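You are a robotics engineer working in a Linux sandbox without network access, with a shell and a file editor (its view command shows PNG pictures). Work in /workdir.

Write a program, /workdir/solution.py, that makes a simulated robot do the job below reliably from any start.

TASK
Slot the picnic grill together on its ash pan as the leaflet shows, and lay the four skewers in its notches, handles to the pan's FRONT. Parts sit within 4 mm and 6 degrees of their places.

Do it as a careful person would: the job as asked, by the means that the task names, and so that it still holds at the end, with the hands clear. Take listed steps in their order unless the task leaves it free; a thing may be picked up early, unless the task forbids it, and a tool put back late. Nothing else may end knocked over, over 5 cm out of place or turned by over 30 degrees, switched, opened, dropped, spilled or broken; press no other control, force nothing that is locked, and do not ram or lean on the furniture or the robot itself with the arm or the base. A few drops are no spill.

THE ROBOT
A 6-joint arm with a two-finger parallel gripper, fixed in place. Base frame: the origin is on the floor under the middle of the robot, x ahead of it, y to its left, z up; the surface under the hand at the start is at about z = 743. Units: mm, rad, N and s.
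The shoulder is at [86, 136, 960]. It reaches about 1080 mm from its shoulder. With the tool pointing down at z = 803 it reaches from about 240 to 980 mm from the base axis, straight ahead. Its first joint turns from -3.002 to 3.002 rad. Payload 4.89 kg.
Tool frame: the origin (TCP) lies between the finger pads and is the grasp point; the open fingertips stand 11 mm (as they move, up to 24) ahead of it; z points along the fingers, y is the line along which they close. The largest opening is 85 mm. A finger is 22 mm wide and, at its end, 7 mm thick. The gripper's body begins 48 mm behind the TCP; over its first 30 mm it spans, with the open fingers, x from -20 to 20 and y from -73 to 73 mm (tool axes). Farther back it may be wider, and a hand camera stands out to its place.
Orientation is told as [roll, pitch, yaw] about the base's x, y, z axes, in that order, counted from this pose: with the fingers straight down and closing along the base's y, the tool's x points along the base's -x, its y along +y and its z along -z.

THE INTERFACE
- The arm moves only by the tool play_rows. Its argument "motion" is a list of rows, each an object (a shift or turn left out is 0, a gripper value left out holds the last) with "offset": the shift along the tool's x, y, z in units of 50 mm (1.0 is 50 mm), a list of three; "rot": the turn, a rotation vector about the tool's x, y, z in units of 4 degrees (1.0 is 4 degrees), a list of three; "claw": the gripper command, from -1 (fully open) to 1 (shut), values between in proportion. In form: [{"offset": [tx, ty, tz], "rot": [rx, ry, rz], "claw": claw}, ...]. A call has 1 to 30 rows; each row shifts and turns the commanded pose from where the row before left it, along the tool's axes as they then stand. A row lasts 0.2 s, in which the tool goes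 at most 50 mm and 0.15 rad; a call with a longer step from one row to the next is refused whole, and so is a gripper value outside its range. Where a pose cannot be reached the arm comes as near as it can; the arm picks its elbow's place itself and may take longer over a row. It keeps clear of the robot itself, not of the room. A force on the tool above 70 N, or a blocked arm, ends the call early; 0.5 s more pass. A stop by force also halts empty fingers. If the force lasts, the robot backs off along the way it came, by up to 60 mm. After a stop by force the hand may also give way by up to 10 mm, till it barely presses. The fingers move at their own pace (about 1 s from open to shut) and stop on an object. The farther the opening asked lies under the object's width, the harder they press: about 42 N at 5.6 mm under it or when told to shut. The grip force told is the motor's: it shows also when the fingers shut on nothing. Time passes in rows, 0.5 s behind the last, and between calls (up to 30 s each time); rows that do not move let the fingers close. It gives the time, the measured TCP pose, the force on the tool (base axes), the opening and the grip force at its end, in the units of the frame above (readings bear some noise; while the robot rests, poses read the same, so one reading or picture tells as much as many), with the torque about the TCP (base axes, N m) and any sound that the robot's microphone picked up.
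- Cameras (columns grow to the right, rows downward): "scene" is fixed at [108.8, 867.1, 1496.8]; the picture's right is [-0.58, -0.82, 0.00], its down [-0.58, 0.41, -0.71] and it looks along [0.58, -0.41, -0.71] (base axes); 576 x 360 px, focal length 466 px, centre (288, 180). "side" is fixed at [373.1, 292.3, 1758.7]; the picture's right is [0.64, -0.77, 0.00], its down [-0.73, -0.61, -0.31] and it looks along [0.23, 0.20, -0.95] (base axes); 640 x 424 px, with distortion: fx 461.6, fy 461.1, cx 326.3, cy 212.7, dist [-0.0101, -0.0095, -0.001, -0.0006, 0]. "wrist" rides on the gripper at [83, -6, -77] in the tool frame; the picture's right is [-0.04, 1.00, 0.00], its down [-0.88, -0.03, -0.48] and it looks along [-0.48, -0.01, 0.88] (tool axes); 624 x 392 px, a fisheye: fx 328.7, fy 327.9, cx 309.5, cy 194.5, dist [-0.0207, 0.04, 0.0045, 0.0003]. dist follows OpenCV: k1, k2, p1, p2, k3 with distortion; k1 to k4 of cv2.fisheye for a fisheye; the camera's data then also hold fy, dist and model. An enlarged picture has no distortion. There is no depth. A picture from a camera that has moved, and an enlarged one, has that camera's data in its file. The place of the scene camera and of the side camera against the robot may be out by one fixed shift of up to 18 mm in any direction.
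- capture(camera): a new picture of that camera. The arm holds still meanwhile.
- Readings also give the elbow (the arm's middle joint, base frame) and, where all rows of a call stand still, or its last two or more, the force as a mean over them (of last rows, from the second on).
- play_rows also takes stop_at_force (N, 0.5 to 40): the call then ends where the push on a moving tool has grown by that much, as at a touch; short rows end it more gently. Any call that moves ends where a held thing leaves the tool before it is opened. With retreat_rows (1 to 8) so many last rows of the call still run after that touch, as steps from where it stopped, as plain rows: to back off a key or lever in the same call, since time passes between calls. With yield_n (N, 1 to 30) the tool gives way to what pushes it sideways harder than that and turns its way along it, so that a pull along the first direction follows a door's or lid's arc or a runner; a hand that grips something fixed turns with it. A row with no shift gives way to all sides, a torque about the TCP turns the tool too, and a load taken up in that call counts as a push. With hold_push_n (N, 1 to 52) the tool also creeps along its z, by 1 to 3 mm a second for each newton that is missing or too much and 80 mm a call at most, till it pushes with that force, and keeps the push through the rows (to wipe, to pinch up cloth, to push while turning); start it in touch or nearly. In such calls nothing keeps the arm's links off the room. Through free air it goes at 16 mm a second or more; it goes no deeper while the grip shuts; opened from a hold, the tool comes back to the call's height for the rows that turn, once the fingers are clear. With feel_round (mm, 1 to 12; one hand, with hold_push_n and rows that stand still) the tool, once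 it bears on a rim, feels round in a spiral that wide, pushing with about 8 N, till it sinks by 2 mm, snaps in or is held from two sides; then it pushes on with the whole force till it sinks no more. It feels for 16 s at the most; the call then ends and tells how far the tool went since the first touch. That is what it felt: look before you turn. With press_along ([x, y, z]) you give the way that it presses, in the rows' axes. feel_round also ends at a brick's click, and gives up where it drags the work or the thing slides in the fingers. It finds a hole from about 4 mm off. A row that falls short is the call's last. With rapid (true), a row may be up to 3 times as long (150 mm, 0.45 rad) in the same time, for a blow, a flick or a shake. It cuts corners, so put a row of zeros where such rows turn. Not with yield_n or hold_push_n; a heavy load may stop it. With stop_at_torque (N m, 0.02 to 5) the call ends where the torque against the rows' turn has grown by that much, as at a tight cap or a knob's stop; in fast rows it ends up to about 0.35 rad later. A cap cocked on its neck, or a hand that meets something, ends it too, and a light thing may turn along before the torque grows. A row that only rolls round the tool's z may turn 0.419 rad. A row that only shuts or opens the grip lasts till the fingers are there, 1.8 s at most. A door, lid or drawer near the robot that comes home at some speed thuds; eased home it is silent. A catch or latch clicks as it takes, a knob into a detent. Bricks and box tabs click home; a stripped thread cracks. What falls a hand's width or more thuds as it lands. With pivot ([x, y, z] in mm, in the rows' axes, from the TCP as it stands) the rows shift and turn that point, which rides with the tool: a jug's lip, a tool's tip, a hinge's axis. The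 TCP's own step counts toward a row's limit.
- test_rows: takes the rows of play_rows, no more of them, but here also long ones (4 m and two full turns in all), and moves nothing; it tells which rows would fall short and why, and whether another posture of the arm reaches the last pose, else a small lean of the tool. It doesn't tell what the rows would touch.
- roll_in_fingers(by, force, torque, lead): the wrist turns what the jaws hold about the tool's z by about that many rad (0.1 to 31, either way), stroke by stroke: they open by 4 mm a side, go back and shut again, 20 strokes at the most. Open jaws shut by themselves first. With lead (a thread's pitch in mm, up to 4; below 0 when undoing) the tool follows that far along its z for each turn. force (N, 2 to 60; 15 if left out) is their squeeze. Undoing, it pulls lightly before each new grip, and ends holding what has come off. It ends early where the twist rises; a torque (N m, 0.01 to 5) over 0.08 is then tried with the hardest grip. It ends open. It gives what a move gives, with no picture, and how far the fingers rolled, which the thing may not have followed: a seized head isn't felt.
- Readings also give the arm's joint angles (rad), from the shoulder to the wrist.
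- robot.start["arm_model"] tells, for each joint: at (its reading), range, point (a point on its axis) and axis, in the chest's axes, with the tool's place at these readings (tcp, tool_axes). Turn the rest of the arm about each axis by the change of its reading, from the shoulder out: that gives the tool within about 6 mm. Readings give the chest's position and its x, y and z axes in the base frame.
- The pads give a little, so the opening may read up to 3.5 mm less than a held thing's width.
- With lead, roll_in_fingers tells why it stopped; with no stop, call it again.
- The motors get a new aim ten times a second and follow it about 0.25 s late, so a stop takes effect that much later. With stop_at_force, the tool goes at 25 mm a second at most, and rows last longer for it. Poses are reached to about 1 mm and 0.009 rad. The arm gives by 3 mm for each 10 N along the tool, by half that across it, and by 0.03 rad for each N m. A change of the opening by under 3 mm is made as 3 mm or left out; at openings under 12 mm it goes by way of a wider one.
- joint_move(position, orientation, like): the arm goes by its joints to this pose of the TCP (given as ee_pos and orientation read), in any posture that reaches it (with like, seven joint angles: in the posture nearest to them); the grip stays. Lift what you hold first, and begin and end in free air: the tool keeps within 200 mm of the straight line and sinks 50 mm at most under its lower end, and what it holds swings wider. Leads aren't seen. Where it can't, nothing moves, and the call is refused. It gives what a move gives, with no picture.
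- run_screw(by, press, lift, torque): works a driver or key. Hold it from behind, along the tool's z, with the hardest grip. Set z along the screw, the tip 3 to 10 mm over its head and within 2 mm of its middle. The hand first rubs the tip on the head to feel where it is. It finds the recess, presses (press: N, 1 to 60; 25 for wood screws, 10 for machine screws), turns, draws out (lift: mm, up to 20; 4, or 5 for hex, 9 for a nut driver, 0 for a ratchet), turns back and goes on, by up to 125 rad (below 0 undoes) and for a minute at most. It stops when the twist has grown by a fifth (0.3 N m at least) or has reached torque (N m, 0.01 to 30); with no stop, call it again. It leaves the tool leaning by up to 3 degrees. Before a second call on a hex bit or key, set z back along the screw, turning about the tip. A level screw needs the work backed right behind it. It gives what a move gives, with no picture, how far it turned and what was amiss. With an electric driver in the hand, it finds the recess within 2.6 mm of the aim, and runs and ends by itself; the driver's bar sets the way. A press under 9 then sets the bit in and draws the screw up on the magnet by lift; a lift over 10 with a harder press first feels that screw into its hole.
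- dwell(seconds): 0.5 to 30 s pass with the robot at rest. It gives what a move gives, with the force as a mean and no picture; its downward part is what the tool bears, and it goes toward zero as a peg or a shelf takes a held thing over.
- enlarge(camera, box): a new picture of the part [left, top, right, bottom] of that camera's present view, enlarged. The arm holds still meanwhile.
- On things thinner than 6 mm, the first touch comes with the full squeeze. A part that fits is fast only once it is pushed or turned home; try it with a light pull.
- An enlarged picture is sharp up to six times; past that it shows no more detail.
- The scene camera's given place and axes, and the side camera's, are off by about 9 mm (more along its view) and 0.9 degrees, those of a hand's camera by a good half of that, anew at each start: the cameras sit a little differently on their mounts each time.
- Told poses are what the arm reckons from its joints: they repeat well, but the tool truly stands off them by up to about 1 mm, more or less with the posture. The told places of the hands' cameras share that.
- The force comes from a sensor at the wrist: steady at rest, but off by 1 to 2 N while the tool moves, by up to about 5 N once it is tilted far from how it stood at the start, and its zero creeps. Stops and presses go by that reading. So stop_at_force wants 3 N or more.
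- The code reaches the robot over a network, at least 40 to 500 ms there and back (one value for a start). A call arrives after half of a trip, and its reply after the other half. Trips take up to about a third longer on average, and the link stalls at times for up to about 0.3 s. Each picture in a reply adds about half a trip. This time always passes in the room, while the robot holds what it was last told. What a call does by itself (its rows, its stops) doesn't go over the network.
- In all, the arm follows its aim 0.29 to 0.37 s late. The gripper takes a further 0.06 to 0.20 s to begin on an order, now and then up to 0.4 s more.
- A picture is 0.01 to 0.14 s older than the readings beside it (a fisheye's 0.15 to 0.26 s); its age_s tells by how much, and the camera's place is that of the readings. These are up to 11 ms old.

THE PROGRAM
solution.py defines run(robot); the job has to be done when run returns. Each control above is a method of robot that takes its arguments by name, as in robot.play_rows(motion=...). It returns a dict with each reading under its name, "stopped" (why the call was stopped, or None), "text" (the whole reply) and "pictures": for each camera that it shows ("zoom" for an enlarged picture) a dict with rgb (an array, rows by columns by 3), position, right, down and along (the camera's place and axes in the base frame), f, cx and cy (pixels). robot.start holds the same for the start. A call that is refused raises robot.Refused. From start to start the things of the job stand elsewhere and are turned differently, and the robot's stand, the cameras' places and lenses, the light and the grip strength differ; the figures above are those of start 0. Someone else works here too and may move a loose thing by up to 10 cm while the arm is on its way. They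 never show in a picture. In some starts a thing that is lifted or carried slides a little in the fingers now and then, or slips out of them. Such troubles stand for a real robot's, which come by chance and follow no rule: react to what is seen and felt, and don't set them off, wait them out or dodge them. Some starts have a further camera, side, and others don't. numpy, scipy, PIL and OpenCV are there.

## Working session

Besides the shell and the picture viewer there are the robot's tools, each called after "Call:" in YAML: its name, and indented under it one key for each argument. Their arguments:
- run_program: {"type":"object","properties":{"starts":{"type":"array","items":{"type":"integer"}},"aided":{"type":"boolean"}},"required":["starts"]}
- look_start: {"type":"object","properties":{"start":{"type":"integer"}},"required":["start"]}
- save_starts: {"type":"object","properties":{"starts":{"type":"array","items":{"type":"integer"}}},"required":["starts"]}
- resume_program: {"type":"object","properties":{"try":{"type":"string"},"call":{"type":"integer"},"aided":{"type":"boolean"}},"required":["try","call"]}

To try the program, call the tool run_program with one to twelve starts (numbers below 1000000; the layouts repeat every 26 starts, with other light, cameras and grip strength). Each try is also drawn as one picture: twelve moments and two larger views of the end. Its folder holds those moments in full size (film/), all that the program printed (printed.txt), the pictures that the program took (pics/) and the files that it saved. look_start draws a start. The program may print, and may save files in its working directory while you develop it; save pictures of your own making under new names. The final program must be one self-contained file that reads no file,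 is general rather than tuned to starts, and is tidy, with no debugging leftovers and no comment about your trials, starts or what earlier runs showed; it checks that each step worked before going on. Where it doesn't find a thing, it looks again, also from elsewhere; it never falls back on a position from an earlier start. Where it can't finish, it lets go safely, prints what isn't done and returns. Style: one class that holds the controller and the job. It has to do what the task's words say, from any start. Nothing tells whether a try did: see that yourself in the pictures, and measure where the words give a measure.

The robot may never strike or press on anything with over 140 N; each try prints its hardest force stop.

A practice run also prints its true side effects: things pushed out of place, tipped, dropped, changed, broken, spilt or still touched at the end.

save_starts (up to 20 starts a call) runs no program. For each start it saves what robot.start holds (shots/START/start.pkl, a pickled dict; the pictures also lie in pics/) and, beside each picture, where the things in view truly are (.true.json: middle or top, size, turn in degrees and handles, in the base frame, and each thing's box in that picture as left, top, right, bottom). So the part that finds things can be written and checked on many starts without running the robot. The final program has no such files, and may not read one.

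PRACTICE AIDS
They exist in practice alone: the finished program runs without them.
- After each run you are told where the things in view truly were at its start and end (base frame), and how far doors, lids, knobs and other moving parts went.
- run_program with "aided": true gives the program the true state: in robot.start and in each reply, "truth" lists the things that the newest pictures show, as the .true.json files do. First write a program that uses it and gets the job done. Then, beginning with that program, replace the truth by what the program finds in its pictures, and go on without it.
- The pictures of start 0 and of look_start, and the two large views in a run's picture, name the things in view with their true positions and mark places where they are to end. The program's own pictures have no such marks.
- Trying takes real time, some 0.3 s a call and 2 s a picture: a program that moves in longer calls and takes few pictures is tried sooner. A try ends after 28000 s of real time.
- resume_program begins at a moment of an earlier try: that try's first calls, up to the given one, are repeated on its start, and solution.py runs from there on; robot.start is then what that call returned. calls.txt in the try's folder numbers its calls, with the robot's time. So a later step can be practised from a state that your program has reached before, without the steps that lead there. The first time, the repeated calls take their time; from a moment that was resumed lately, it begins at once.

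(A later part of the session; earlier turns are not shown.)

```bash
cd /workdir && ls && wc -l src/* && cat src/f_job.py
```

```text
a.txt
b.txt
base.py
before.py
cal.pkl
chk.py
clean.py
ds.py
ed.py
fallen.pkl
fin.py
final_v1.py
final_v2.py
h.py
m1.py
m2.py
m3.py
mk.py
mkexp.py
mkr.py
mkx.py
mont.py
pics
r.py
rect.py
runs
s.sh
sd.py
shots
sm.py
solution.py
src
src_ctx10a
src_ctx2
src_ctx3
src_ctx4
src_ctx6a
src_ctx8a
src_ctx9a
start0
t1.py
t10.py
t11.py
t12.py
t13.py
t14.py
t15.py
t16.py
t17.py
t18.py
t19.py
t2.py
t20.py
t21.py
t22.py
t23.py
t24.py
t25.py
t26.py
t27.py
t28.py
t29.py
t3.py
t30.py
t31.py
t32.py
t33.py
t34.py
t4.py
t5.py
t6.py
t7.py
t8.py
t9.py
tr.py
v.py
v2.py
x_drop.py
x_edge.py
x_late.py
x_rack.py
x_resume.py
x_short.py
zm.py
    61 src/a_head.py
   103 src/aided.py
   193 src/b_shapes.py
   140 src/c_arm.py
   158 src/c_arm0.py
   348 src/d_see.py
   297 src/e_look.py
   474 src/f_job.py
    86 src/z_debug.py
  1860 total

    # ------------------------------------------------------------------ choosing a grip

    def skewer_grips(self, thing):
        """Grips on the handle or the blade, with the fingertips more or less far under it.

        A spot holds its place along the skewer, the width there, the opening to come in with, and a cost.
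        A blade that leans far may be pinched as if it lay flat, though it can then turn in the fingers.
        """
        handle = (-85, 14, 27, 0), (-85, 14, 19, 0.3), (-105, 14, 23, 3)
        blade = (-20, 8, 15, 2.5), (-45, 8, 15, 3), (15, 8, 15, 3), (55, 8, 15, 7), (95, 8, 15, 9)
        now = lean(thing.pose)
        rolls = [*STEPS * 0.16] + ([0.2 * np.sign(now) - now] if abs(now) > 1 else [])
        holds = [*product(handle + blade, rolls, [0]), *product(blade, rolls[2:9], [now] if abs(now) > 0.3 else [])]
        for (spot, roll, ignored), tilt, under in product(holds, STEPS[1::2] * 0.15, (15, 11, 8, 5.5, 3)):
            x, width, opening = self.scale * np.array(spot[:3])
            pose, R = thing.pose @ frame(turn(-X * ignored)), turn(X * roll) @ turn(Y * tilt) @ DOWN
            up = abs(pose[2, :3] @ R)
            depth = min(11, (under - up[:2] @ (11, 7 + width / 2)) / up[2])
            bite = min(11, depth * np.cos(tilt) + 11 * abs(np.sin(tilt)))
            cost = spot[3] + tilt ** 2 + (3 if width > 10 else 50) * min(roll ** 2, 0.7) + 5 * bool(ignored)
            cost += (11 - bite) ** 2 * width ** 2 / 6000 + 6 * (1 - up[2])
            if bite > 1.5:
                yield Way(cost, frame(R, x * X - (24 - depth) * R[:, 2]), width, opening, pose, pose)

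    def tab_grips(self, thing, foot, width):
        """Grips on the grate's tab or an end plate's ledge, which stands along the z of the foot's frame."""
        for tilt in STEPS * 0.15:
            R = turn(Y * tilt) @ DOWN
            grip = foot @ frame(R, (3 + abs(R[2]) @ (11, 0, 24)) * Z)
            yield Way(3 * tilt ** 2, grip, width, 24, thing.pose, thing.pose)

    def face_grips(self, thing, foot, top, spots, width):
        """Grips on a plate's faces, at these spots of the edge that lies top mm up from the foot's frame.

        On their way from the entry to the grip, the fingers set a standing plate straight and raise a fallen one.
        """
        base = thing.pose @ foot
        now = lean(base)
        standing, raised = abs(now) < 0.17, {np.clip(now, -most, most) for most in (0.12, 0.3, 0.6, 0.8, 1.0)}
        for to in STEPS[3:8] * 0.045 if standing else raised:
            tip = to - now
            extra = 5 * tip ** 2 + standing * (30 * to ** 2 + 500 * max(0, abs(to) - abs(now)) ** 2)
            for x, bite, tilt in product(spots, (52, 44, 37, 31, 23, 17, 11), STEPS * 0.18) if abs(tip) < 0.85 else ():
                cost = extra + min(4, (x / 22) ** 2) + tilt ** 2 + 90 / bite - 90 / 52
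                yield Way(cost, foot @ frame(turn(Y * tilt) @ DOWN, (x, 0, top + 24 - bite)), width,
                          width + max(20, 12 + bite * abs(np.tan(tip))),
                          base @ about((top - bite / 2) * Z, tip * X) @ inv(foot),
                          base @ frame(turn(tip * X)) @ inv(foot))

    def edge_grips(self, thing):
        """Grips across a lying plate, from its top edge to the edge opposite."""
        section = self.scale * corners([[0], *thing.kind.boxes[0, 1:]])
        for roll, tilt, x, bite in product(STEPS * 0.08, STEPS[1::2] * 0.12, STEPS[3:8] * 6, (2.5, 8)):
            R = turn(-X * (lean(thing.pose) + roll)) @ turn(Y * tilt) @ DOWN
            _, across, along = (section @ R).T
            width = np.ptp(across)
            tcp = R @ (0, across.mean(), along.max() + bite - 11 * abs(np.tan(tilt)) - fingertips(width))
            if abs(R[1, 1]) < 0.5 and width < 84:
                cost = 3 * roll ** 2 + 15 * tilt ** 2 + (x / 12) ** 2 + 3 * R[1, 1] ** 2 + 1 / bite + 6 / (85 - width)
                grip = frame(R, tcp + (x - 11 * np.sign(tilt)) * X)
                yield Way(cost, grip, width, min(width + 10, 85), thing.pose, thing.pose)

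    def presses(self, thing):
        """Ways to set the shut fingertips on a lying plate."""
        for x, yaw, slant in product(STEPS[1::2] * 18, np.arange(12) * np.pi / 6, (0, -0.3, 0.3, -0.6, 0.6)):
            spot = self.points(thing, thing.kind.middle * 1.25 * Z + x * X)
            R = turn(Z * yaw) @ turn(Y * slant) @ DOWN
            tool = frame(R, spot + 3 * Z - R @ (11 * np.sign(-R[2, 0]), 0, 24))
            yield Way((x / 50) ** 2 + 4 * slant ** 2, inv(thing.pose) @ tool, 0, 0, thing.pose, thing.pose)

    def upside_down(self, kind):
        return about(self.scale * kind.middle, np.pi * Y)

    def grips(self, thing):
        """The ways to hold a thing."""
        s = self.scale
        if thing.kind is SKEWER:
            ways = [*self.skewer_grips(thing)]
        elif thing.kind is GRATE:
            ways = [*self.tab_grips(thing, frame(p=2 * s * Z), 4 * s)]
        else:
            top, legs = s * thing.kind.corners[:, 2].max(), (-62 * s, 62 * s) if thing.kind is END else (0, -25, 25)
            ways = [*self.face_grips(thing, frame(), top, STEPS * 10, 2 * s), *self.edge_grips(thing),
                    *self.face_grips(thing, self.upside_down(thing.kind), top, legs, 2 * s)]
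        if thing.kind is END:
            ways += self.face_grips(thing, shifted(self.upside_down(END), -6.5 * s * Y), 83 * s, [0], 15 * s)
            ways += self.tab_grips(thing, frame(turn(X * np.pi / 2), (0, -s, 54 * s)), 2 * s)
        return [way._replace(grip=way.grip @ spin) for way in ways for spin in (frame(), HALF_TURN)]

    def room(self, tool, opening, cloud):
        """How far the open hand stays from these points at a tool pose and on its way there from above."""
        poses = [tool, tool @ frame(p=-25 * Z)] + [shifted(tool @ BACK, rise * Z) for rise in (0, 35, 70, 105)]
        points = np.vstack([at(inv(pose), cloud) for pose in poses])
        points = points[(abs(points[:, 0] - 35) < 95) & (abs(points[:, 1]) < 90) & (points[:, 2] < 35)]
        return (gaps(points, gripper_boxes(opening)) + np.clip(points[:, 2] / 12, -5, 0)).min(initial=99)

    def way_out(self, thing, way):
        """The direction in which a thing is lifted from its place."""
        if thing.kind is SKEWER:
            return -(way.pose @ way.grip)[:3, 2]
        return way.pose[:3, 2] if way.pose[2, 2] > 0.9 else unit(Z - (way.pose @ way.grip)[:3, 2])

    def failures(self, pose):
        """How often a grip or a slide near this pose has been attempted already."""
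        return sum(np.linalg.norm((pose - tried)[:3, 3]) < 14 for tried in self.tried)

    def plan(self, thing, goals, ways=None):
        """The best way to hold a thing and bring it to one of the goals (cost, pose), or None."""
        others = [other for other in self.things if other is not thing]
        cloud = np.vstack([self.points(other, other.kind.cloud) for other in others])
        near, *beside = (cloud[(self.gap(cloud, Thing(kind=thing.kind, pose=pose)) < 200)
                               & (cloud[:, 2] > pose[2, 3] - 130)]
                         for pose in [thing.pose] + [goal for _, goal in goals])
        own, edges = self.points(thing, thing.kind.cloud), self.points(thing, thing.kind.edges[:, :3])
        floor = self.board + 2 if own[:, 2].min() > self.table + 6 else self.table + 1
        raised = near[near[:, 2] > min(own[:, 2].min(), floor) + 3]
        best = SimpleNamespace(cost=36.0 if thing.kind is SKEWER else 30.0, goal=None)
        for way in sorted(ways or self.grips(thing), key=lambda way: way.cost):
            if way.cost + min([cost for cost, _ in goals], default=99) >= best.cost - 0.1:
                break
            entry, tool = way.entry @ way.grip, way.pose @ way.grip
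            out, by_edges = self.way_out(thing, way), way.width > 30
            lowest = min(at(tool, outline(way.width))[:, 2].min(), at(entry, outline(way.opening))[:, 2].min())
            if not handy(tool) or lowest < floor - 8 * by_edges - 2 * (thing.kind is SKEWER and way.width < 10):
                continue
            cost = way.cost + 6 / max(self.spare(entry, tool, shifted(tool, 30 * out)) - 1.5, 1e-3)
            cost += 2 * self.failures(tool)
            ends = [(more + 12 / max(self.spare(end, shifted(end, RISE[thing.kind] * Z)), 1e-3)
                     + 0.05 * abs(self.posture(end)[1]), goal, around) for (more, goal), around in zip(goals, beside)
                    if cost + more < best.cost and handy(end := goal @ way.grip)]
            least = min([end[0] for end in ends], default=99)
            if cost + least >= best.cost or not by_edges and self.room(entry, way.opening, own) < 1:
                continue
            around = raised if by_edges else near
            sweep = [(-11, 11), (way.width / 2 - 1, way.opening / 2), (-40, fingertips(way.width))]
            cost += cramp(min(self.room(pose, way.opening, around) for pose in (entry, tool)))
            cost += 10 * (gaps(at(inv(entry), around), paired([sweep])) < 0).any()
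            cost += 3 * (thing.kind is SKEWER and self.covered(edges + 3 * out, 1e6 * out, others).any())
            for more, goal, around in ends:
                if cost + more < best.cost:
                    more += cramp(self.room(goal @ way.grip, release(way), around))
                    if cost + more < best.cost:
                        best = SimpleNamespace(**way._replace(cost=cost + more)._asdict(), goal=goal, thing=thing)
        return None if best.goal is None else best

    def effort(self, thing, goals):
        plan = self.plan(thing, goals)
        return plan.cost if plan else 99

    # ------------------------------------------------------------------ handling

    def take(self, plan):
        """Closes the fingers on a thing. Tells whether they hold it."""
        thing, entry = plan.thing, plan.entry @ plan.grip
        self.fingers(plan.opening)
        if not self.travel(entry @ BACK):
            return False
        self.aim = self.tool
        self.feel(entry)
        off = (inv(entry) @ self.tool)[:3, 3]
        self.line(self.tool)
        self.unladen += self.strain()
        if thing.kind is SKEWER and -11 < off[2] < -3 and self.points(thing, plan.grip[:3, 3] * X)[2] < self.table + 11:
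            self.nudge(thing)
        elif np.linalg.norm(off) < 9:
            if thing.pose[2, 2] > 0.985 and angle(plan.pose, thing.pose) > 0.02:
                self.feel(plan.pose @ plan.grip @ frame(p=off * (X + Z)))
            self.fingers(0)
            rise = (plan.pose @ plan.grip - entry)[2, 3]
            if rise > 3:
                self.feel(shifted(self.aim, (rise + 4) * Z), 15)
                self.line(self.aim)
            if (1 if plan.width < 10 else plan.width / 2) < self.width < plan.width + 2.5:
                self.held, self.grip = thing, plan.grip @ frame(p=off * (X + Z))
                return True
        self.let_go(plan.opening)
        return False

    def nudge(self, skewer):
        """Pushes a skewer on the table away from the edge beside it, on which one of the open fingers has come down."""
        rest = self.aim
        self.line(shifted(rest, -2 * Z))
        force, moment = self.strain()
        aside = unit(rest[:3, 1] * FLAT) * np.sign((moment - np.cross(0.023 * rest[:3, 2], force)) @ rest[:3, 0])
        self.line(shifted(self.tool, Z))
        if self.feel(shifted(self.aim, 18 * aside), 4):
            self.feel(shifted(self.aim, 18 * aside - 4 * Z), 4)
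        self.forget(skewer)

    def let_go(self, opening):
        self.held = None
        self.fingers(opening)
        self.line(self.aim @ BACK, step=10)

    def lift(self, plan):
        """Lifts the held thing clear of its place, freeing it where it is caught. Tells whether it came."""
        first, out, heavy, heading = self.aim, self.way_out(plan.thing, plan), 6.4 * self.scale ** 2, 0.0
        for _ in range(14 if plan.thing.kind is GRATE else 6):
            if plan.thing.kind in (END, SIDE) and plan.pose[2, 2] > 0.9:
                self.give_way(at(plan.pose, 12 * Z))
            top = shifted(self.aim, out * (35 - out @ (self.aim - first)[:3, 3]))
            came = self.line(top, step=1.5, stop_at_force=float(np.clip(heavy + 0.5 + self.strain()[0, 2], 3, 30)))
            if not self.held or came and -self.strain()[0, 2] < heavy:
                return bool(self.held)
            if plan.thing.kind is GRATE and not self.over_pan(plan.pose[:3, 3]):
                away = self.away(plan.thing)
                self.line(shifted(first, away * min(14, away @ (self.tool - first)[:3, 3])), step=2)
                heading = np.clip(heading - 10 * self.ease_out(away, turn(Z * heading) @ away), -0.9, 0.9)
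                plan.pose = plan.thing.pose
        self.feel(shifted(self.aim, out * (out @ (first - self.aim)[:3, 3])), 15)
        return False

    def give_way(self, foot):
        """Lets the held plate turn and shift till it no longer binds in the slot at its foot."""
        for _ in range(4):
            force, moment = self.strain()
            across = self.tool[:3, 1]
            moment += np.cross(self.tool[:3, 3] - foot, force) / 1000
            moment -= across * (across @ moment)
            if np.linalg.norm(moment) < 0.15 and abs(across @ force) < 2:
                break
            self.line(shifted(about(foot, 0.025 * moment) @ self.aim, 0.05 * across * (across @ force)))

    def ease_out(self, away, push):
        """Pushes the held grate out from under the skewer rails, bearing on it so that the board stays behind.

        Only one finger lies against its tab meanwhile. The other stands clear, as the grate may jump as it comes free.
        Gives the angle by which it has turned, as it does when the push is out of line with the rail that holds it.
        """
        grate, self.held, rest = self.held, None, self.aim
        self.fingers(24)
        self.line(shifted(rest, 9 * away), step=2)
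        self.fit(grate, [self.shoot(self.points(grate))], slack=ON_TABLE)
        start, before = self.tool, grate.pose
        for seconds in [0.5] * 5 + [10] * 20:
            lack = np.clip(0.25 * (self.strain(seconds)[0] - 33 * Z + 14 * push * (seconds > 1)), -4, 4)
            onward = shifted(self.aim, push * (push @ lack) + Z * lack)
            if push @ (self.tool - start)[:3, 3] > 15 or not self.line(onward, step=1):
                break
        self.line(shifted(self.tool, 4 * Z), step=2)
        grate.pose = shifted(before, (self.tool - start)[:3, 3] * FLAT)
        self.fit(grate, [self.shoot(self.points(grate))], slack=ON_TABLE)
        self.line(grate.pose @ inv(before) @ rest, step=2)
        self.fingers(0)
        self.held = grate if self.width > 2 else None
        return twist(grate.pose @ inv(before))[2]

    def bring(self, plan):
        """Carries the held thing to just above its goal, minding where the grill is and how the grip has slid."""
        rise = RISE[plan.thing.kind] * Z
        if not self.travel(shifted(plan.goal, rise + 20 * Z) @ self.grip):
            return False
        if self.over_pan(plan.goal[:3, 3]):
            if plan.thing.kind is not GRATE and not self.grill_stands([self.shoot(self.points(self.pan))]):
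                before = self.pan.pose
                self.inspect(None)
                plan.goal = self.pan.pose @ inv(before) @ plan.goal
            if self.held:
                self.check_grip()
        above, self.aim = shifted(plan.goal, rise) @ self.grip, self.tool
        near = angle(above, self.tool) < 0.2 and np.linalg.norm((above - self.tool)[:2, 3]) < 25
        if not (self.held and (self.feel(above) if near else self.travel(above))):
            return False
        self.aim = self.tool
        return self.line(above)

    def put(self, plan):
        """Lowers the held thing onto its goal, with a circling if it catches. Tells whether it got down."""
        depth = RISE[plan.thing.kind] + (0 if plan.thing.kind is SKEWER else 5)
        for circling in (0, 1.5, 2.5, 1.5, 2.5):
            if self.held and self.bring(plan):
                above = self.aim
                self.play([shifted(above, turn(Z * down) @ X * min(circling, max(0, depth - down - 7) / 4) - down * Z)
                           for down in [*range(0, depth, 1 if circling else 5), depth, depth]], stop_at_force=8)
                short = (self.tool - plan.goal @ self.grip)[2, 3]
                if self.held and short < (7 if self.over_pan(plan.goal[:3, 3]) else 25):
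                    return True
                self.feel(above, 15)
        return False

    def move(self, plan):
        """Brings a thing to its goal; one that won't go in is put back."""
        taken = self.held or self.take(plan)
        if not (taken and self.lift(plan)):
            self.tried.append(plan.pose @ plan.grip)
        elif not self.put(plan) and self.held:
            self.tried.append(plan.pose @ plan.grip)
            self.travel(shifted(plan.pose, 35 * self.way_out(plan.thing, plan)) @ self.grip)
            self.feel(plan.pose @ self.grip)
        if taken:
            if not self.held:
                self.forget(plan.thing)
            self.let_go(release(plan))

    def drag(self, plan):
        """Slides a lying plate to its goal under the fingertips."""
        self.fingers(0)
        self.tried.append(plan.goal)
        if self.travel(plan.pose @ plan.grip @ BACK):
            self.feel(plan.pose @ plan.grip @ frame(p=10 * Z), 6)
            if np.linalg.norm((self.tool - plan.pose @ plan.grip)[:3, 3]) < 11:
                self.line(shifted(self.aim, (plan.goal - plan.pose)[:3, 3]), step=5, hold_push_n=8)
            self.aim = self.tool
            self.let_go(0)
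            self.forget(plan.thing)
            self.last_seen[plan.thing.kind] += (plan.goal - plan.pose)[:3, 3] * 0.7

    def make_room(self):
        """Lays aside the skewers that the finished grill would leave hard to take."""
        nearest = sorted(self.known(SKEWER), key=lambda skewer: np.linalg.norm((skewer.pose - self.pan.pose)[:3, 3]))
        plates = [Thing(kind=kind, pose=seat) for kind in (END, SIDE) for seat in self.seats(kind)]
        for skewer in nearest[:2]:
            for _ in range(4):
                present, goals = self.things, [(0, seat) for seat in self.seats(SKEWER)]
                now = self.effort(skewer, goals)
                self.things = present + plates
                later, self.things = self.effort(skewer, goals), present
                if later < now + 1.2 or skewer not in self.things or not self.locate(skewer):
                    break
                plan = self.plan(skewer, self.open_goals(skewer, self.bare, self.known(SKEWER)))
                if plan:
                    self.move(plan)

    def draw_rack(self, plate):
        """Draws the rack a little nearer by a plate that stands in it. One that proves to stand free is taken away."""
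        plan = self.locate(plate) and self.plan(plate, self.goals(plate))
        toward = plate.pose[:3, 1] * FLAT * np.sign(plate.pose[:3, 1] @ (self.shoulder - plate.pose[:3, 3]))
        self.drawn += 15
        if plan and self.take(plan):
            self.line(shifted(self.aim, 7 * toward), step=1, stop_at_force=25)
            if self.strain()[0] @ toward > -3.5:
                self.move(plan)
                return
            self.line(shifted(self.aim, 8 * toward), step=1, stop_at_force=20)
            self.let_go(plan.opening)
            self.review_rack()

    # ------------------------------------------------------------------ the job

    def seats(self, kind):
        return [self.pan.pose @ frame(seat[:3, :3], self.scale * seat[:3, 3]) for seat in SEATS[kind]]

    def sits(self, thing, seat):
        """Whether a thing sits in this seat. A skewer that lies only just well enough is laid once more."""
        leeway = 2.8 if thing.kind is SKEWER and thing.tries < 2 else 3.5
        off = np.linalg.norm((thing.pose - seat)[:3, 3] * (1, 1, 0.6))
        return off < leeway and any(angle(thing.pose @ twin, seat) < leeway / 60 for twin in thing.kind.twins)

    def free_seats(self, kind, without=None):
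        things = [thing for thing in self.known(kind) if thing is not without]
        return [seat for seat in self.seats(kind) if not any(self.sits(thing, seat) for thing in things)]

    def loose(self, kind):
        return [thing for thing in self.known(kind) if not any(self.sits(thing, seat) for seat in self.seats(kind))]

    def open_goals(self, thing, places, others, cost=0):
        """The places that none of the others lies across, as goals for a thing; the first are the cheapest."""
        clouds = [self.points(other, other.kind.cloud) for other in others if other is not thing]
        return [(cost + rank / len(places), place @ twin) for rank, place in enumerate(places)
                if all(self.gap(cloud, Thing(kind=thing.kind, pose=place)).min() > 8 for cloud in clouds)
                for twin in thing.kind.twins if twin[2, 2] > 0]

    def props(self, kind, slopes):
        """Places where a plate can lie on the rack, its foot against one pair of blocks and its top raised by the next.

        Each is given as the poses, at these slopes, from which it settles there.
        """
        run = 43 if kind is END else 15
        for rack, y, side in product(self.known(RACK), (0, 65, -65), (1, -1)):
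            ahead = rack.pose[:3, 0 if kind is END else 1] * side
            flat = np.stack([np.cross(Z, ahead), -Z, -ahead], 1)
            if ahead[0] > -0.5:
                feet = [self.points(rack, (0, y, max(12, 35 - (2 * run + 5) * np.tan(slope)))) for slope in slopes]
                yield [frame(flat @ turn(X * slope), foot + self.scale * run * ahead)
                       for slope, foot in zip(slopes, feet)]

    def slides(self, thing, goals):
        """Where a lying plate can be slid to, each place with the effort of getting it from there to a goal."""
        pose, places = thing.pose, []
        inner = self.points(thing, 0.88 * thing.kind.cloud[::7] + 0.12 * thing.kind.middle) + 4 * Z
        front = min(other.pose[0, 3] for other in [self.pan] + self.known(RACK)) - 135
        for heading in np.arange(12) * np.pi / 6:
            way = turn(Z * heading) @ unit(pose[:3, 0] * FLAT)
            for far in range(2, 136, 2):
                thing.pose = shifted(pose, far * way)
                if any(self.gap(inner + far * way, other).min() < 0 for other in self.things if other is not thing):
                    break
                if far in (24, 70, 134) and inner[:, 0].mean() + far * way[0] > front:
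                    places.append((far / 60 + 10 * self.failures(thing.pose) + self.effort(thing, goals), thing.pose))
        thing.pose = pose
        return places

    def goals(self, thing):
        """Where a loose thing may go: to a free seat, or else to a place where it can be gripped anew.

        A skewer that stands on its blade's edge may be tipped where it is, so that it comes to lie flat.
        """
        kind, pose, plates = thing.kind, thing.pose, self.known(END) + self.known(SIDE)
        seats = self.open_goals(thing, self.free_seats(kind, thing), self.known(kind))
        stops = [(8, seat @ HALF_TURN) for _, seat in seats if kind is END]
        if kind is SKEWER:
            stops = self.open_goals(thing, self.bare, self.known(SKEWER), 8)
            if abs(lean(pose)) > 0.9:
                stops.append((thing.tries / 2, shifted(pose @ frame(turn(-0.6 * np.sign(lean(pose)) * X)), -1.5 * Z)))
        elif kind in (END, SIDE) and pose[2, 2] < 0.95:
            for prop in self.props(kind, (0.25, 0.05, -0.15) if kind is END else (0.55, 0.4)):
                thing.pose, places = prop[0], [place @ face for place in prop for face in (frame(), HALF_TURN)]
                stops += self.open_goals(thing, places, plates, 4 + self.effort(thing, seats))
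            thing.pose = pose
            places = [place @ self.upside_down(kind) for place, in self.props(kind, [0.58])]
            stops += self.open_goals(thing, places, plates, 16)
        return seats + stops

    def fetch(self, kind):
        """Makes one attempt at bringing a loose thing of this kind to a free seat, or nearer to it.

        Of two end plates in the rack's slots the farther goes first, as the other serves to draw it into reach.
        """
        if self.missing(kind):
            self.search([kind], self.last_seen[kind], 2 if self.loose(kind) else 12)
        if kind in (END, SIDE) and any(plate.pose[2, 2] < 0.95 for plate in self.loose(kind)):
            self.review_rack()
        self.vain_searches = 0 if self.loose(kind) or not self.missing(kind) else self.vain_searches + 1
        if self.vain_searches > 2:
            raise RuntimeError(f"{self.missing(kind)} {kind.name}(s) can't be found")
        if not self.loose(kind):
            return
        racked = [plate for plate in self.loose(kind) if kind is END and plate.pose[2, 2] > 0.998 and plate.tries < 6
                  and not self.over_pan(plate.pose[:3, 3])]
        if len(racked) == 2 or len(self.loose(kind)) == 1:
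            thing = max(self.loose(kind), key=lambda plate: np.linalg.norm(plate.pose[:3, 3] - self.shoulder))
        else:
            thing = min(self.loose(kind), key=lambda each: min(30, self.effort(each, self.goals(each))) + each.tries)
        thing.tries += 1
        if not self.locate(thing) or kind is not SKEWER and thing not in self.loose(kind):
            return
        goals = self.goals(thing)
        plan, slide = self.plan(thing, goals), None
        cost = plan.cost if plan else 99
        handles = [plate for plate in racked if thing in racked and plate is not thing and plate in self.things]
        if kind in (END, SIDE) and abs(thing.pose[2, 1]) > 0.8 and cost > 12.5:
            slide = self.plan(thing, self.slides(thing, goals), self.presses(thing))
        if slide and slide.cost < cost - 1:
            self.drag(slide)
        elif handles and cost > 5 and self.drawn < (30 if thing.tries < 4 else 45):
            self.draw_rack(handles[0])
        elif plan:
            self.move(plan)
        self.inspect(kind)

    def job(self):
        """Takes the leaflet's steps in order, each until the pictures show it done."""
        steps = list(SEATS)
        try:
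            self.survey()
            self.make_room()
            for kind in SEATS:
                for _ in range(COUNT[kind] + 12):
                    if self.free_seats(kind):
                        self.fetch(kind)
                if self.free_seats(kind):
                    raise RuntimeError(f"{len(self.free_seats(kind))} {kind.name}(s) couldn't be seated")
                steps.remove(kind)
            print("The grill is built and the four skewers lie in its notches.")
        except (RuntimeError, ValueError, LookupError, self.robot.Refused) as trouble:
            if self.held:
                self.feel(shifted(self.tool, (self.table - self.points(self.held)[:, 2].min()) * Z))
                self.let_go(30)
            print(f"Not done: {', '.join(kind.name for kind in steps)}; {trouble}.")


def run(robot):
    Grill(robot).job()
```

```bash
cd /workdir && cat src/a_head.py src/b_shapes.py src/c_arm.py
```

```text
"""Slots the picnic grill together on its ash pan and lays the four skewers in its notches."""
from collections import namedtuple
from itertools import product
from types import SimpleNamespace

import cv2
import numpy as np
from scipy.spatial.transform import Rotation

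X, Y, Z = np.eye(3)
FLAT = X + Y
STEPS = np.arange(-5, 6)
HEADROOM = 160.0
DOWN = np.diag([-1.0, 1.0, -1.0])
HALF_TURN = np.diag([-1.0, -1.0, 1.0, 1.0])
BACK = np.array([[1, 0, 0, 0], [0, 1, 0, 0], [0, 0, 1, -55], [0, 0, 0, 1.0]])
FREE = [0.1, 0.1, 0.1, 10, 10, 10]
ON_TABLE = [0.0002, 0.0002, 0.1, 10, 10, 0.2]
AROUND = (-20, -170, 290), (-190, 0, 300), (0, 120, 310)
RED, BLACK, BROWN, GREY, WOOD = range(5)
Thing = type("Thing", (SimpleNamespace,), {"__eq__": object.__eq__, "__hash__": object.__hash__})

# A way to hold a thing. The grip is the tool's pose in the thing's frame. The hand comes in as if the thing
# were at the entry, and holds it once it is at the pose.
Way = namedtuple("Way", "cost grip width opening entry pose")


def unit(v):
    return v / (np.linalg.norm(v, axis=-1, keepdims=True) + 1e-12)


def turn(vector):
    return Rotation.from_rotvec(vector).as_matrix()


def twist(T):
    return Rotation.from_matrix(T[:3, :3]).as_rotvec()


def frame(R=np.eye(3), p=(0, 0, 0)):
    T = np.eye(4)
    T[:3, :3], T[:3, 3] = R, p
    return T


def inv(T):
    return frame(T[:3, :3].T, -T[:3, :3].T @ T[:3, 3])


def at(T, points):
    return np.asarray(points, float) @ T[:3, :3].T + T[:3, 3]


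def shifted(T, by):
    return frame(T[:3, :3], T[:3, 3] + by)


def angle(A, B):
    return float(np.arccos(np.clip((np.trace(A[:3, :3].T @ B[:3, :3]) - 1) / 2, -1, 1)))



def corners(box):
    return np.array(list(product(*box)), float)


def gaps(points, boxes):
    """How far each point is from the nearest of the boxes; below zero inside one."""
    low, high = np.array(boxes, np.float32).T[..., None].copy()
    points = points.T[:, None].astype(np.float32, order="C")
    beyond = np.maximum(low - points, points - high)
    return (np.sqrt((np.maximum(beyond, 0) ** 2).sum(0)) + np.minimum(beyond.max(0), 0)).min(0)


def mirrored(half):
    return half + [(-u, v) for u, v in half[::-1]]


def oblong(u0, u1, v0, v1):
    return [(u0, v0), (u1, v0), (u1, v1), (u0, v1)]


def hole(u, v):
    return oblong(u - 4, u + 4, v - 4, v + 4)[::-1]


def sheet(loops, up, level, thickness, colour, radius=0.0, brighter=0, step=5.0):
    """Samples of the edges of a sheet that lies along x and up; its stuff is to the left of each loop.

    A row holds: point, tangent, outward direction, half the thickness as a vector, the edge's
    radius, its colour, and whether the picture has to get brighter outward.
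    """
    through, rows = Y + Z - up, []
    for loop in loops:
        points = [u * X + v * up + level * through for u, v in loop]
        for a, b in zip(points, points[1:] + points[:1]):
            along, n = unit(b - a), max(1, int(np.linalg.norm(b - a) / step))
            outward = (along @ up) * X - (along @ X) * up
            rows += [[*(a + (i + 0.5) / n * (b - a)), *along, *outward, *through * thickness / 2,
                      radius, colour, brighter] for i in range(n)]
    return rows


def about(point, vector):
    """The turn about a point by a rotation vector."""
    return frame(turn(vector), point - turn(vector) @ point)


def moves(jogs, point=np.zeros(3)):
    """The moves that turn about the point by the first three numbers of each jog, and shift by the last three."""
    T = np.tile(np.eye(4), (len(jogs), 1, 1))
    T[:, :3, :3] = turn(jogs[:, :3])
    T[:, :3, 3] = jogs[:, 3:] + point - T[:, :3, :3] @ point
    return T


def shape(name, edges, faces, boxes, twin=None, lookalikes=()):
    """A kind of thing: its edges, spots of known colour, the boxes that it fills, the axis of the half turn
    that leaves it the same, and the moves that leave it looking nearly the same."""
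    edges, boxes = np.array(edges), np.array(boxes, float)
    bounds = np.stack([boxes[:, :, 0].min(0), boxes[:, :, 1].max(0)], 1)
    cloud = np.vstack([corners([np.linspace(a, b, int((b - a) / 5) + 2) for a, b in box]) for box in boxes])
    return Thing(name=name, edges=edges, faces=np.array(faces, float), boxes=boxes, cloud=cloud,
                 corners=corners(bounds), middle=bounds.mean(1), lookalikes=lookalikes,
                 twins=[np.eye(4)] + ([] if twin is None else [frame(turn(twin * np.pi))]))


# The kit as the leaflet draws it, in mm. Its true size is measured as one common scale.
PAN = shape("ash pan",
            sheet([oblong(-87.7, 87.7, -132.7, 132.7), oblong(-89.3, 89.3, -134.3, 134.3)[::-1]],
                  Y, 12, 0, GREY, brighter=1, step=9)
            + sheet([oblong(-84.3, 84.3, -129.3, 129.3)[::-1]], Y, 4, 0, GREY, brighter=1, step=20)
            + [row for y in (-105, 105) for row in
               sheet([oblong(52, 78.4, 4, 36), oblong(-78.4, -52, 4, 36)], Z, y, 9, GREY, brighter=1)],
            [(x, y, 4, GREY) for x in (-70, 0, 70) for y in (-120, -60, 0, 60, 120)],
            [[(-90, 90), (-135, 135), (0, 4)]]
            + [[x, (-135, 135), (0, 12)] for x in ((-90, -87), (87, 90))]
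            + [[(-90, 90), y, (0, 12)] for y in ((-135, -132), (132, 135))]
            + [[x, (y - 4.5, y + 4.5), (0, 36)] for x in ((-78.4, -52), (52, 78.4)) for y in (-105, 105)], Z)
END = shape("end plate",
            sheet([mirrored([(31, 41), (46, 0), (72, 0), (75, 4), (75, 41), (85, 41), (85, 114), (82, 120), (73.5, 120),
                             (70, 114), (70, 85), (66, 85), (66, 114), (62.5, 120)])]
                  + [hole(x, 98.5) for x in (-20, 0, 20)], Z, 0, 2, BLACK, brighter=1)
            + sheet([oblong(-50, 50, -14, -1.2)], Y, 55, 0, GREY),
            [(x, 0, z, BLACK) for x in (-77, -55, -33, 33, 55, 77) for z in (62, 80, 108)]
            + [(x, 0, 33, BLACK) for x in (-65, -45, 45, 65)],
            [[(-85, 85), (-1, 1), (40, 120)], [(-75, -38), (-1, 1), (0, 40)], [(38, 75), (-1, 1), (0, 40)],
             [(-50, 50), (-14, -1), (53, 55)]],
            None, [HALF_TURN] + [about(120 * Z, tip * X) for tip in (-0.1, 0.1)])
SIDE = shape("side plate",
             sheet([mirrored([(99.5, 0), (103.5, 6), (103.5, 35), (106.5, 35), (106.5, 6), (110.5, 0), (119, 0),
                              (122, 6), (122, 64), (119, 70), (79.5, 70), (76.5, 61), (67.5, 61), (64.5, 70),
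                              (31.5, 70), (28.5, 61), (19.5, 61), (16.5, 70)])]
                   + [hole(x, 20) for x in range(-72, 73, 24)], Z, 0, 2, RED),
             [(x, 0, z, RED) for x in (-115, -88, -60, -36, -12, 12, 36, 60, 88, 115) for z in (30, 52)],
             [[(-122, 122), (-1, 1), (0, 70)]], Z, [about(70 * Z, tip * X) for tip in (-0.2, -0.1, 0.1, 0.2)])
GRATE = shape("grate",
              sheet([oblong(-102, 102, -65, 65)]
                    + [oblong(x - 3, x + 3, -48, 48)[::-1] for x in (-90, -72, -54, -36, 36, 54, 72, 90)],
                    Y, 1, 2, GREY, step=8)
              + sheet([oblong(-20, 20, 2, 30)], Z, 0, 4, BLACK, step=8),
              [(x, y, 2, GREY) for x in (-97, -63, -25, 25, 63, 97) for y in (-56, 0, 56)],
              [[(-102, 102), (-65, 65), (0, 2)], [(-20, 20), (-2, 2), (2, 30)]],
              Z, [frame(p=shift) for shift in (-5 * Y, 5 * Y, -18 * X, 18 * X)]
              + [about(k * 96 * X, -k * 0.28 * Y) for k in (-1, 1)])
SKEWER = shape("skewer",
               [row for row in sheet([oblong(-122, -70, -0.1, 0.1)], Y, 0, 0, BROWN, radius=7, step=2.5) if row[3]]
               + [row for row in sheet([oblong(-126, -66, -4, 4)], Y, 0, 9, BROWN, step=1.3) if row[4]]
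               + [row for row in sheet([[(-66, -4), (114, -4), (126, -1), (126, 1), (114, 4), (-66, 4)]], Y, 0, 2, GREY)
                  if row[0] > -66],
               [(x, 0, 0, BROWN) for x in range(-123, -67, 3)] + [(x, 0, 0, GREY) for x in range(-62, 124, 8)],
               [[(-126, -66), (-7, 7), (-7, 7)], [(-66, 126), (-4, 4), (-1, 1)]],
               X, [about(-96 * X, vector) for vector in (-0.07 * Y, 0.07 * Y, *np.outer((-1, 1, 2), X) * np.pi / 4)]
               + [frame(p=shift) for shift in (-5 * X, 5 * X)])
BLOCKS = [[(x - 12, x + 12), (y - 12.5, y + 12.5), (8, 33)] for x in (-60, 60) for y in (-97.5, -32.5, 32.5, 97.5)]
RACK = shape("plate rack",
             sheet([oblong(-150, 150, -140, 140)], Y, 4, 8, WOOD, step=8)
             + sheet([oblong(*x, *y) for x, y, _ in BLOCKS], Y, 18, 20, WOOD, step=12),
             [(x, y, 8, WOOD) for x in (-140, -90, 0, 90, 140) for y in (-130, -65, 0, 65, 130)],
             [[(-150, 150), (-140, 140), (4, 8)]] + BLOCKS, Z, [frame(p=shift) for shift in (-65 * Y, 65 * Y)])

# The leaflet's steps: where the parts of each kind sit on the pan, whose x runs from its FRONT to its back.
SEATS = {END: [frame(p=(0, 105, 4)), HALF_TURN @ frame(p=(0, 105, 4))],
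         SIDE: [frame(turn(Z * np.pi / 2), (x, 0, 54)) for x in (68, -68)],
         GRATE: [frame(turn(Z * np.pi / 2), (0, 0, 59))],
         SKEWER: [frame(p=(-22, y, 116)) for y in (72, 24, -24, -72)]}
RISE = {END: 50, SIDE: 88, GRATE: 85, SKEWER: 35}
SLACK = {PAN: ON_TABLE, RACK: ON_TABLE, END: FREE, SIDE: FREE, GRATE: FREE, SKEWER: [0.002] + FREE[1:]}
COUNT = {PAN: 1, **{kind: len(seats) for kind, seats in SEATS.items()}}
CONVINCING = {PAN: 0.42, RACK: 0.25, END: 0.42, SIDE: 0.42, GRATE: 0.55, SKEWER: 0.52}


def camera_frame(picture):
    axes = np.stack([picture["right"], picture["down"], picture["along"]], 1)
    return frame(Rotation.from_matrix(axes).as_matrix(), picture["position"])


def pixels(picture, points):
    """Where points, given in the camera's axes, lie in its picture."""
    flat = points[:, :2] / np.maximum(points[:, 2:], 1.0)
    if picture.get("model") == "fisheye":
        r = np.linalg.norm(flat, axis=1, keepdims=True) + 1e-12
        flat = flat / r * np.arctan(r) * np.polyval([*picture["dist"][::-1], 1], np.arctan(r) ** 2)
    return flat * [picture["f"], picture.get("fy", picture["f"])] + [picture["cx"], picture["cy"]]


def hue(colours):
    """The typical ratio of each channel of these colours to their green."""
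    return np.median((colours + 1.0) / (colours[:, 1:2] + 1.0), 0)


def fingertips(opening):
    """How far the fingertips stand ahead of the TCP."""
    return 24 - 13 * (max(opening, 0) / 85) ** 2.3


def paired(boxes):
    return boxes + [[x, (-y[1], -y[0]), z] for x, y, z in boxes]


def gripper_boxes(opening):
    """The boxes that the gripper fills, in the tool frame."""
    y, tip = opening / 2, fingertips(opening)
    finger = [[(-11, 11), (y, y + 7), (tip - 38, tip)], [(-8, 8), (y + 7, y + 13), (tip - 38, tip - 6)],
              [(-15, 15), (y + 3, y + 36), (tip - 54, tip - 38)], [(-18, 18), (y / 2 + 4, y / 2 + 53), (-48, tip - 54)]]
    return paired(finger) + [[(-20, 20), (-66 - y / 6, 66 + y / 6), (-78, -48)], [(-40, 40), (-60, 60), (-100, -72)],
                             [(-42, 42), (-42, 42), (-290, -100)], [(40, 115), (-36, 36), (-115, -62)]]




def outline(opening):
    """The outermost points of the gripper, in the tool frame."""
    return np.vstack([corners(box) for box in gripper_boxes(opening)])


def lean(pose):
    """How far a plate in this pose has tipped about its bottom edge, or a skewer about its length."""
    return np.arctan2(pose[2, 1], pose[2, 2])


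def handy(tool):
    """Whether the hand points steeply enough down, and the wrist stays away from the back of the table."""
    return tool[2, 2] < -0.5 and tool[0, 2] > -0.55


def release(way):
    """How far the fingers open to let go of a grip."""
    return min(way.opening, way.width + 20)


def cramp(room):
    """The cost of working with this little room."""
    return max(0.0, 4 - room) ** 2 / 6


class Grill:
    """The controller of the arm and the job itself."""

    def __init__(self, robot):
        self.robot = robot
        self.read(robot.start)
        self.aim = self.home = self.tool
        self.opening = 85
        self.lenses = robot.start["pictures"]
        self.mount = inv(self.tool) @ camera_frame(self.lenses["wrist"])
        self.camera_error = {camera: np.eye(4) for camera in self.lenses}
        self.tint, self.watchers = {}, []
        self.chance = np.random.default_rng(0)
        self.scale, self.table, self.board, self.right_end = 1.0, 743.0, None, -np.inf
        self.things, self.last_seen, self.fallen, self.tried, self.bare = [], {}, set(), [], []
        self.unladen, self.drawn, self.vain_searches = np.zeros((2, 3)), 0.0, 0
        self.pan = self.rack = self.held = self.grip = None
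        model = robot.start["arm_model"]
        points, axes = np.array(model["point"]), np.array(model["axis"])
        self.shoulder = points[0] + robot.start["chest position"]
        self.hand_length = np.linalg.norm(model["tcp"] - points[6]) + abs((points[6] - points[5]) @ axes[6])
        self.wrist_length = abs((points[6] - points[5]) @ axes[5])
        self.arm_offset = (points[6] - points[0]) @ axes[1]
        self.arm_length = sum(np.linalg.norm(np.cross(points[b] - points[a], axes[1])) for a, b in ((1, 3), (3, 4)))
        self.roll_range = model["range"][6][1]

    # ------------------------------------------------------------------ the arm

    def read(self, reply):
        self.tool = frame(Rotation.from_euler("xyz", reply["orientation"]).as_matrix() @ DOWN, reply["ee_pos"])
        self.width, self.elbow = reply["width"], np.array(reply["elbow"])
        self.wrench = np.array([reply.get("mean force", reply["wrist_force"]), reply["moment"]])
        return reply

    def wrist(self, p, z):
        """For a TCP and a finger direction: the reach left over, and the tool's x at zero roll."""
        w = p - self.hand_length * z - self.shoulder
        swing = np.arctan2(w[1], w[0]) - np.arcsin(min(1.0, self.arm_offset / np.hypot(w[0], w[1])))
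        across = np.array([-np.sin(swing), np.cos(swing), 0.0])
        out = unit(np.array([-z[2] * across[1], z[2] * across[0], z[0] * across[1] - z[1] * across[0]]))
        stretch = np.linalg.norm(w - self.wrist_length * out - self.arm_offset * across)
        return min(self.arm_length - stretch, np.hypot(w[0], w[1]) - 260, w[1] - self.right_end), -out

    def posture(self, T):
        """The reach left over at this tool pose, and the angle of the last joint."""
        spare, x = self.wrist(T[:3, 3], T[:3, 2])
        return spare, np.arctan2(-x @ T[:3, 1], x @ T[:3, 0])

    def spare(self, *poses):
        """The least reach left over at these tool poses; below zero where one can't be reached."""
        return min(left if abs(roll) < self.roll_range - 0.08 else -99 for left, roll in map(self.posture, poses))

    def bulk(self):
        """The outermost points of the hand and of what it holds, in the tool frame."""
        load = [at(inv(self.grip), self.scale * self.held.kind.corners)] if self.held else []
        return np.vstack([outline(self.opening)] + load)

    def play(self, poses, **options):
        """Sends the tool through these poses. Tells whether it got through unstopped."""
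        for first in range(0, len(poses), 30):
            part, start = poses[first:first + 30], self.aim
            steps = [inv(before) @ pose for before, pose in zip([start] + part, part)]
            rows = [{"offset": (step[:3, 3] / 50).tolist(), "rot": (np.degrees(twist(step)) / 4).tolist(),
                     "claw": 1 - 2 * self.opening / 85} for step in steps]
            reply = self.read(self.robot.play_rows(motion=rows, **options))
            self.aim = part[-1]
            if self.held:
                self.held.pose = self.tool @ inv(self.grip)
                if self.width < 0.8 or "left the tool" in reply["text"]:
                    self.held = None
            if "row's line" in reply["text"]:
                way = unit((part[-1] - start)[:3, 3])
                self.aim = shifted(part[-1], way * (way @ (self.tool - part[-1])[:3, 3]))
                return False
            if reply["stopped"] or "short" in reply["text"]:
                self.aim = self.tool
                return False
        return True

    def line(self, goal, step=25.0, **options):
        """Moves straight to a nearby pose."""
        start = self.aim
        way, swing = (goal - start)[:3, 3], twist(inv(start) @ goal)
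        n = int(max(np.linalg.norm(way) / step, np.linalg.norm(swing) / 0.1)) + 1
        poses = [frame(start[:3, :3] @ turn(swing * i / n), start[:3, 3] + way * i / n) for i in range(1, n + 1)]
        return self.play(poses + poses[-1:], **options)

    def feel(self, goal, force=8):
        """Moves slowly to a pose, stopping at a touch."""
        return self.line(goal, step=5, stop_at_force=force)

    def between(self, start, goal, share, point):
        """A pose in reach, at or near the point, turned part way from start to goal as the last joint allows."""
        z = unit((1 - share) * start[:3, 2] + share * goal[:3, 2])
        for _ in range(4):
            spare, x = self.wrist(point, z)
            outward = (point - self.hand_length * z - self.shoulder) * FLAT
            if spare >= 2 or np.linalg.norm(outward) < 400:
                break
            point = point - unit(outward) * (2.1 - spare)
        x = turn(z * ((1 - share) * self.posture(start)[1] + share * self.posture(goal)[1])) @ x
        return frame(np.stack([x, np.cross(z, x), z], 1), point)

    def travel(self, goal, extra=0):
        """Moves up, across above all the things, and down to the goal. Tells whether it got there.

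        Only an empty hand crosses without feeling its way. A load that touches something then is carried higher.
        """
        start = self.aim = self.tool
        a, b, bulk = start[:3, 3], goal[:3, 3], self.bulk()
        lowest = min((bulk @ self.between(start, goal, t, a + t * (b - a))[2, :3]).min() for t in np.linspace(0, 1, 9))
        up, over = (np.r_[p[:2], max(p[2], self.table + HEADROOM + extra - lowest)] for p in (a, b))
        swing = abs(self.posture(goal)[1] - self.posture(start)[1]) + 2.5 * np.linalg.norm((goal - start)[:3, 2])
        for p, q, u, v in ((a, up, 0, 0), (up, over, 0, 1), (over, b, 1, 1)):
            n = int(max(np.linalg.norm(q - p) / 5, (v - u) * swing / 0.04, v - u))
            path = [self.between(start, goal, u + t * (v - u), p + t * (q - p)) for t in np.linspace(0, 1, n + 1)[1:]]
            if u == v or self.held:
                if not self.play(path + path[-1:] * 2 * v, stop_at_force=10 if u == v else 6):
                    return u != v and bool(self.held) and extra < 200 and self.travel(goal, extra + 80)
                continue
            poses = [self.aim]
            for pose, following in zip(path, path[1:]):
                if np.linalg.norm((following - poses[-1])[:3, 3]) > 45 or angle(following, poses[-1]) > 0.14:
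                    poses.append(pose)
            if not self.play(poses[1:] + path[-1:] * 4):
                return False
        return True

    def fingers(self, opening):
        if opening != self.opening:
            self.opening = opening
            self.play([self.aim])

    def strain(self, seconds=0.5):
        """The force and the moment on the resting hand, less those that it bore before it gripped."""
        if self.read(self.robot.dwell(seconds=seconds))["stopped"]:
            self.aim = self.tool
        return self.wrench - self.unladen
```

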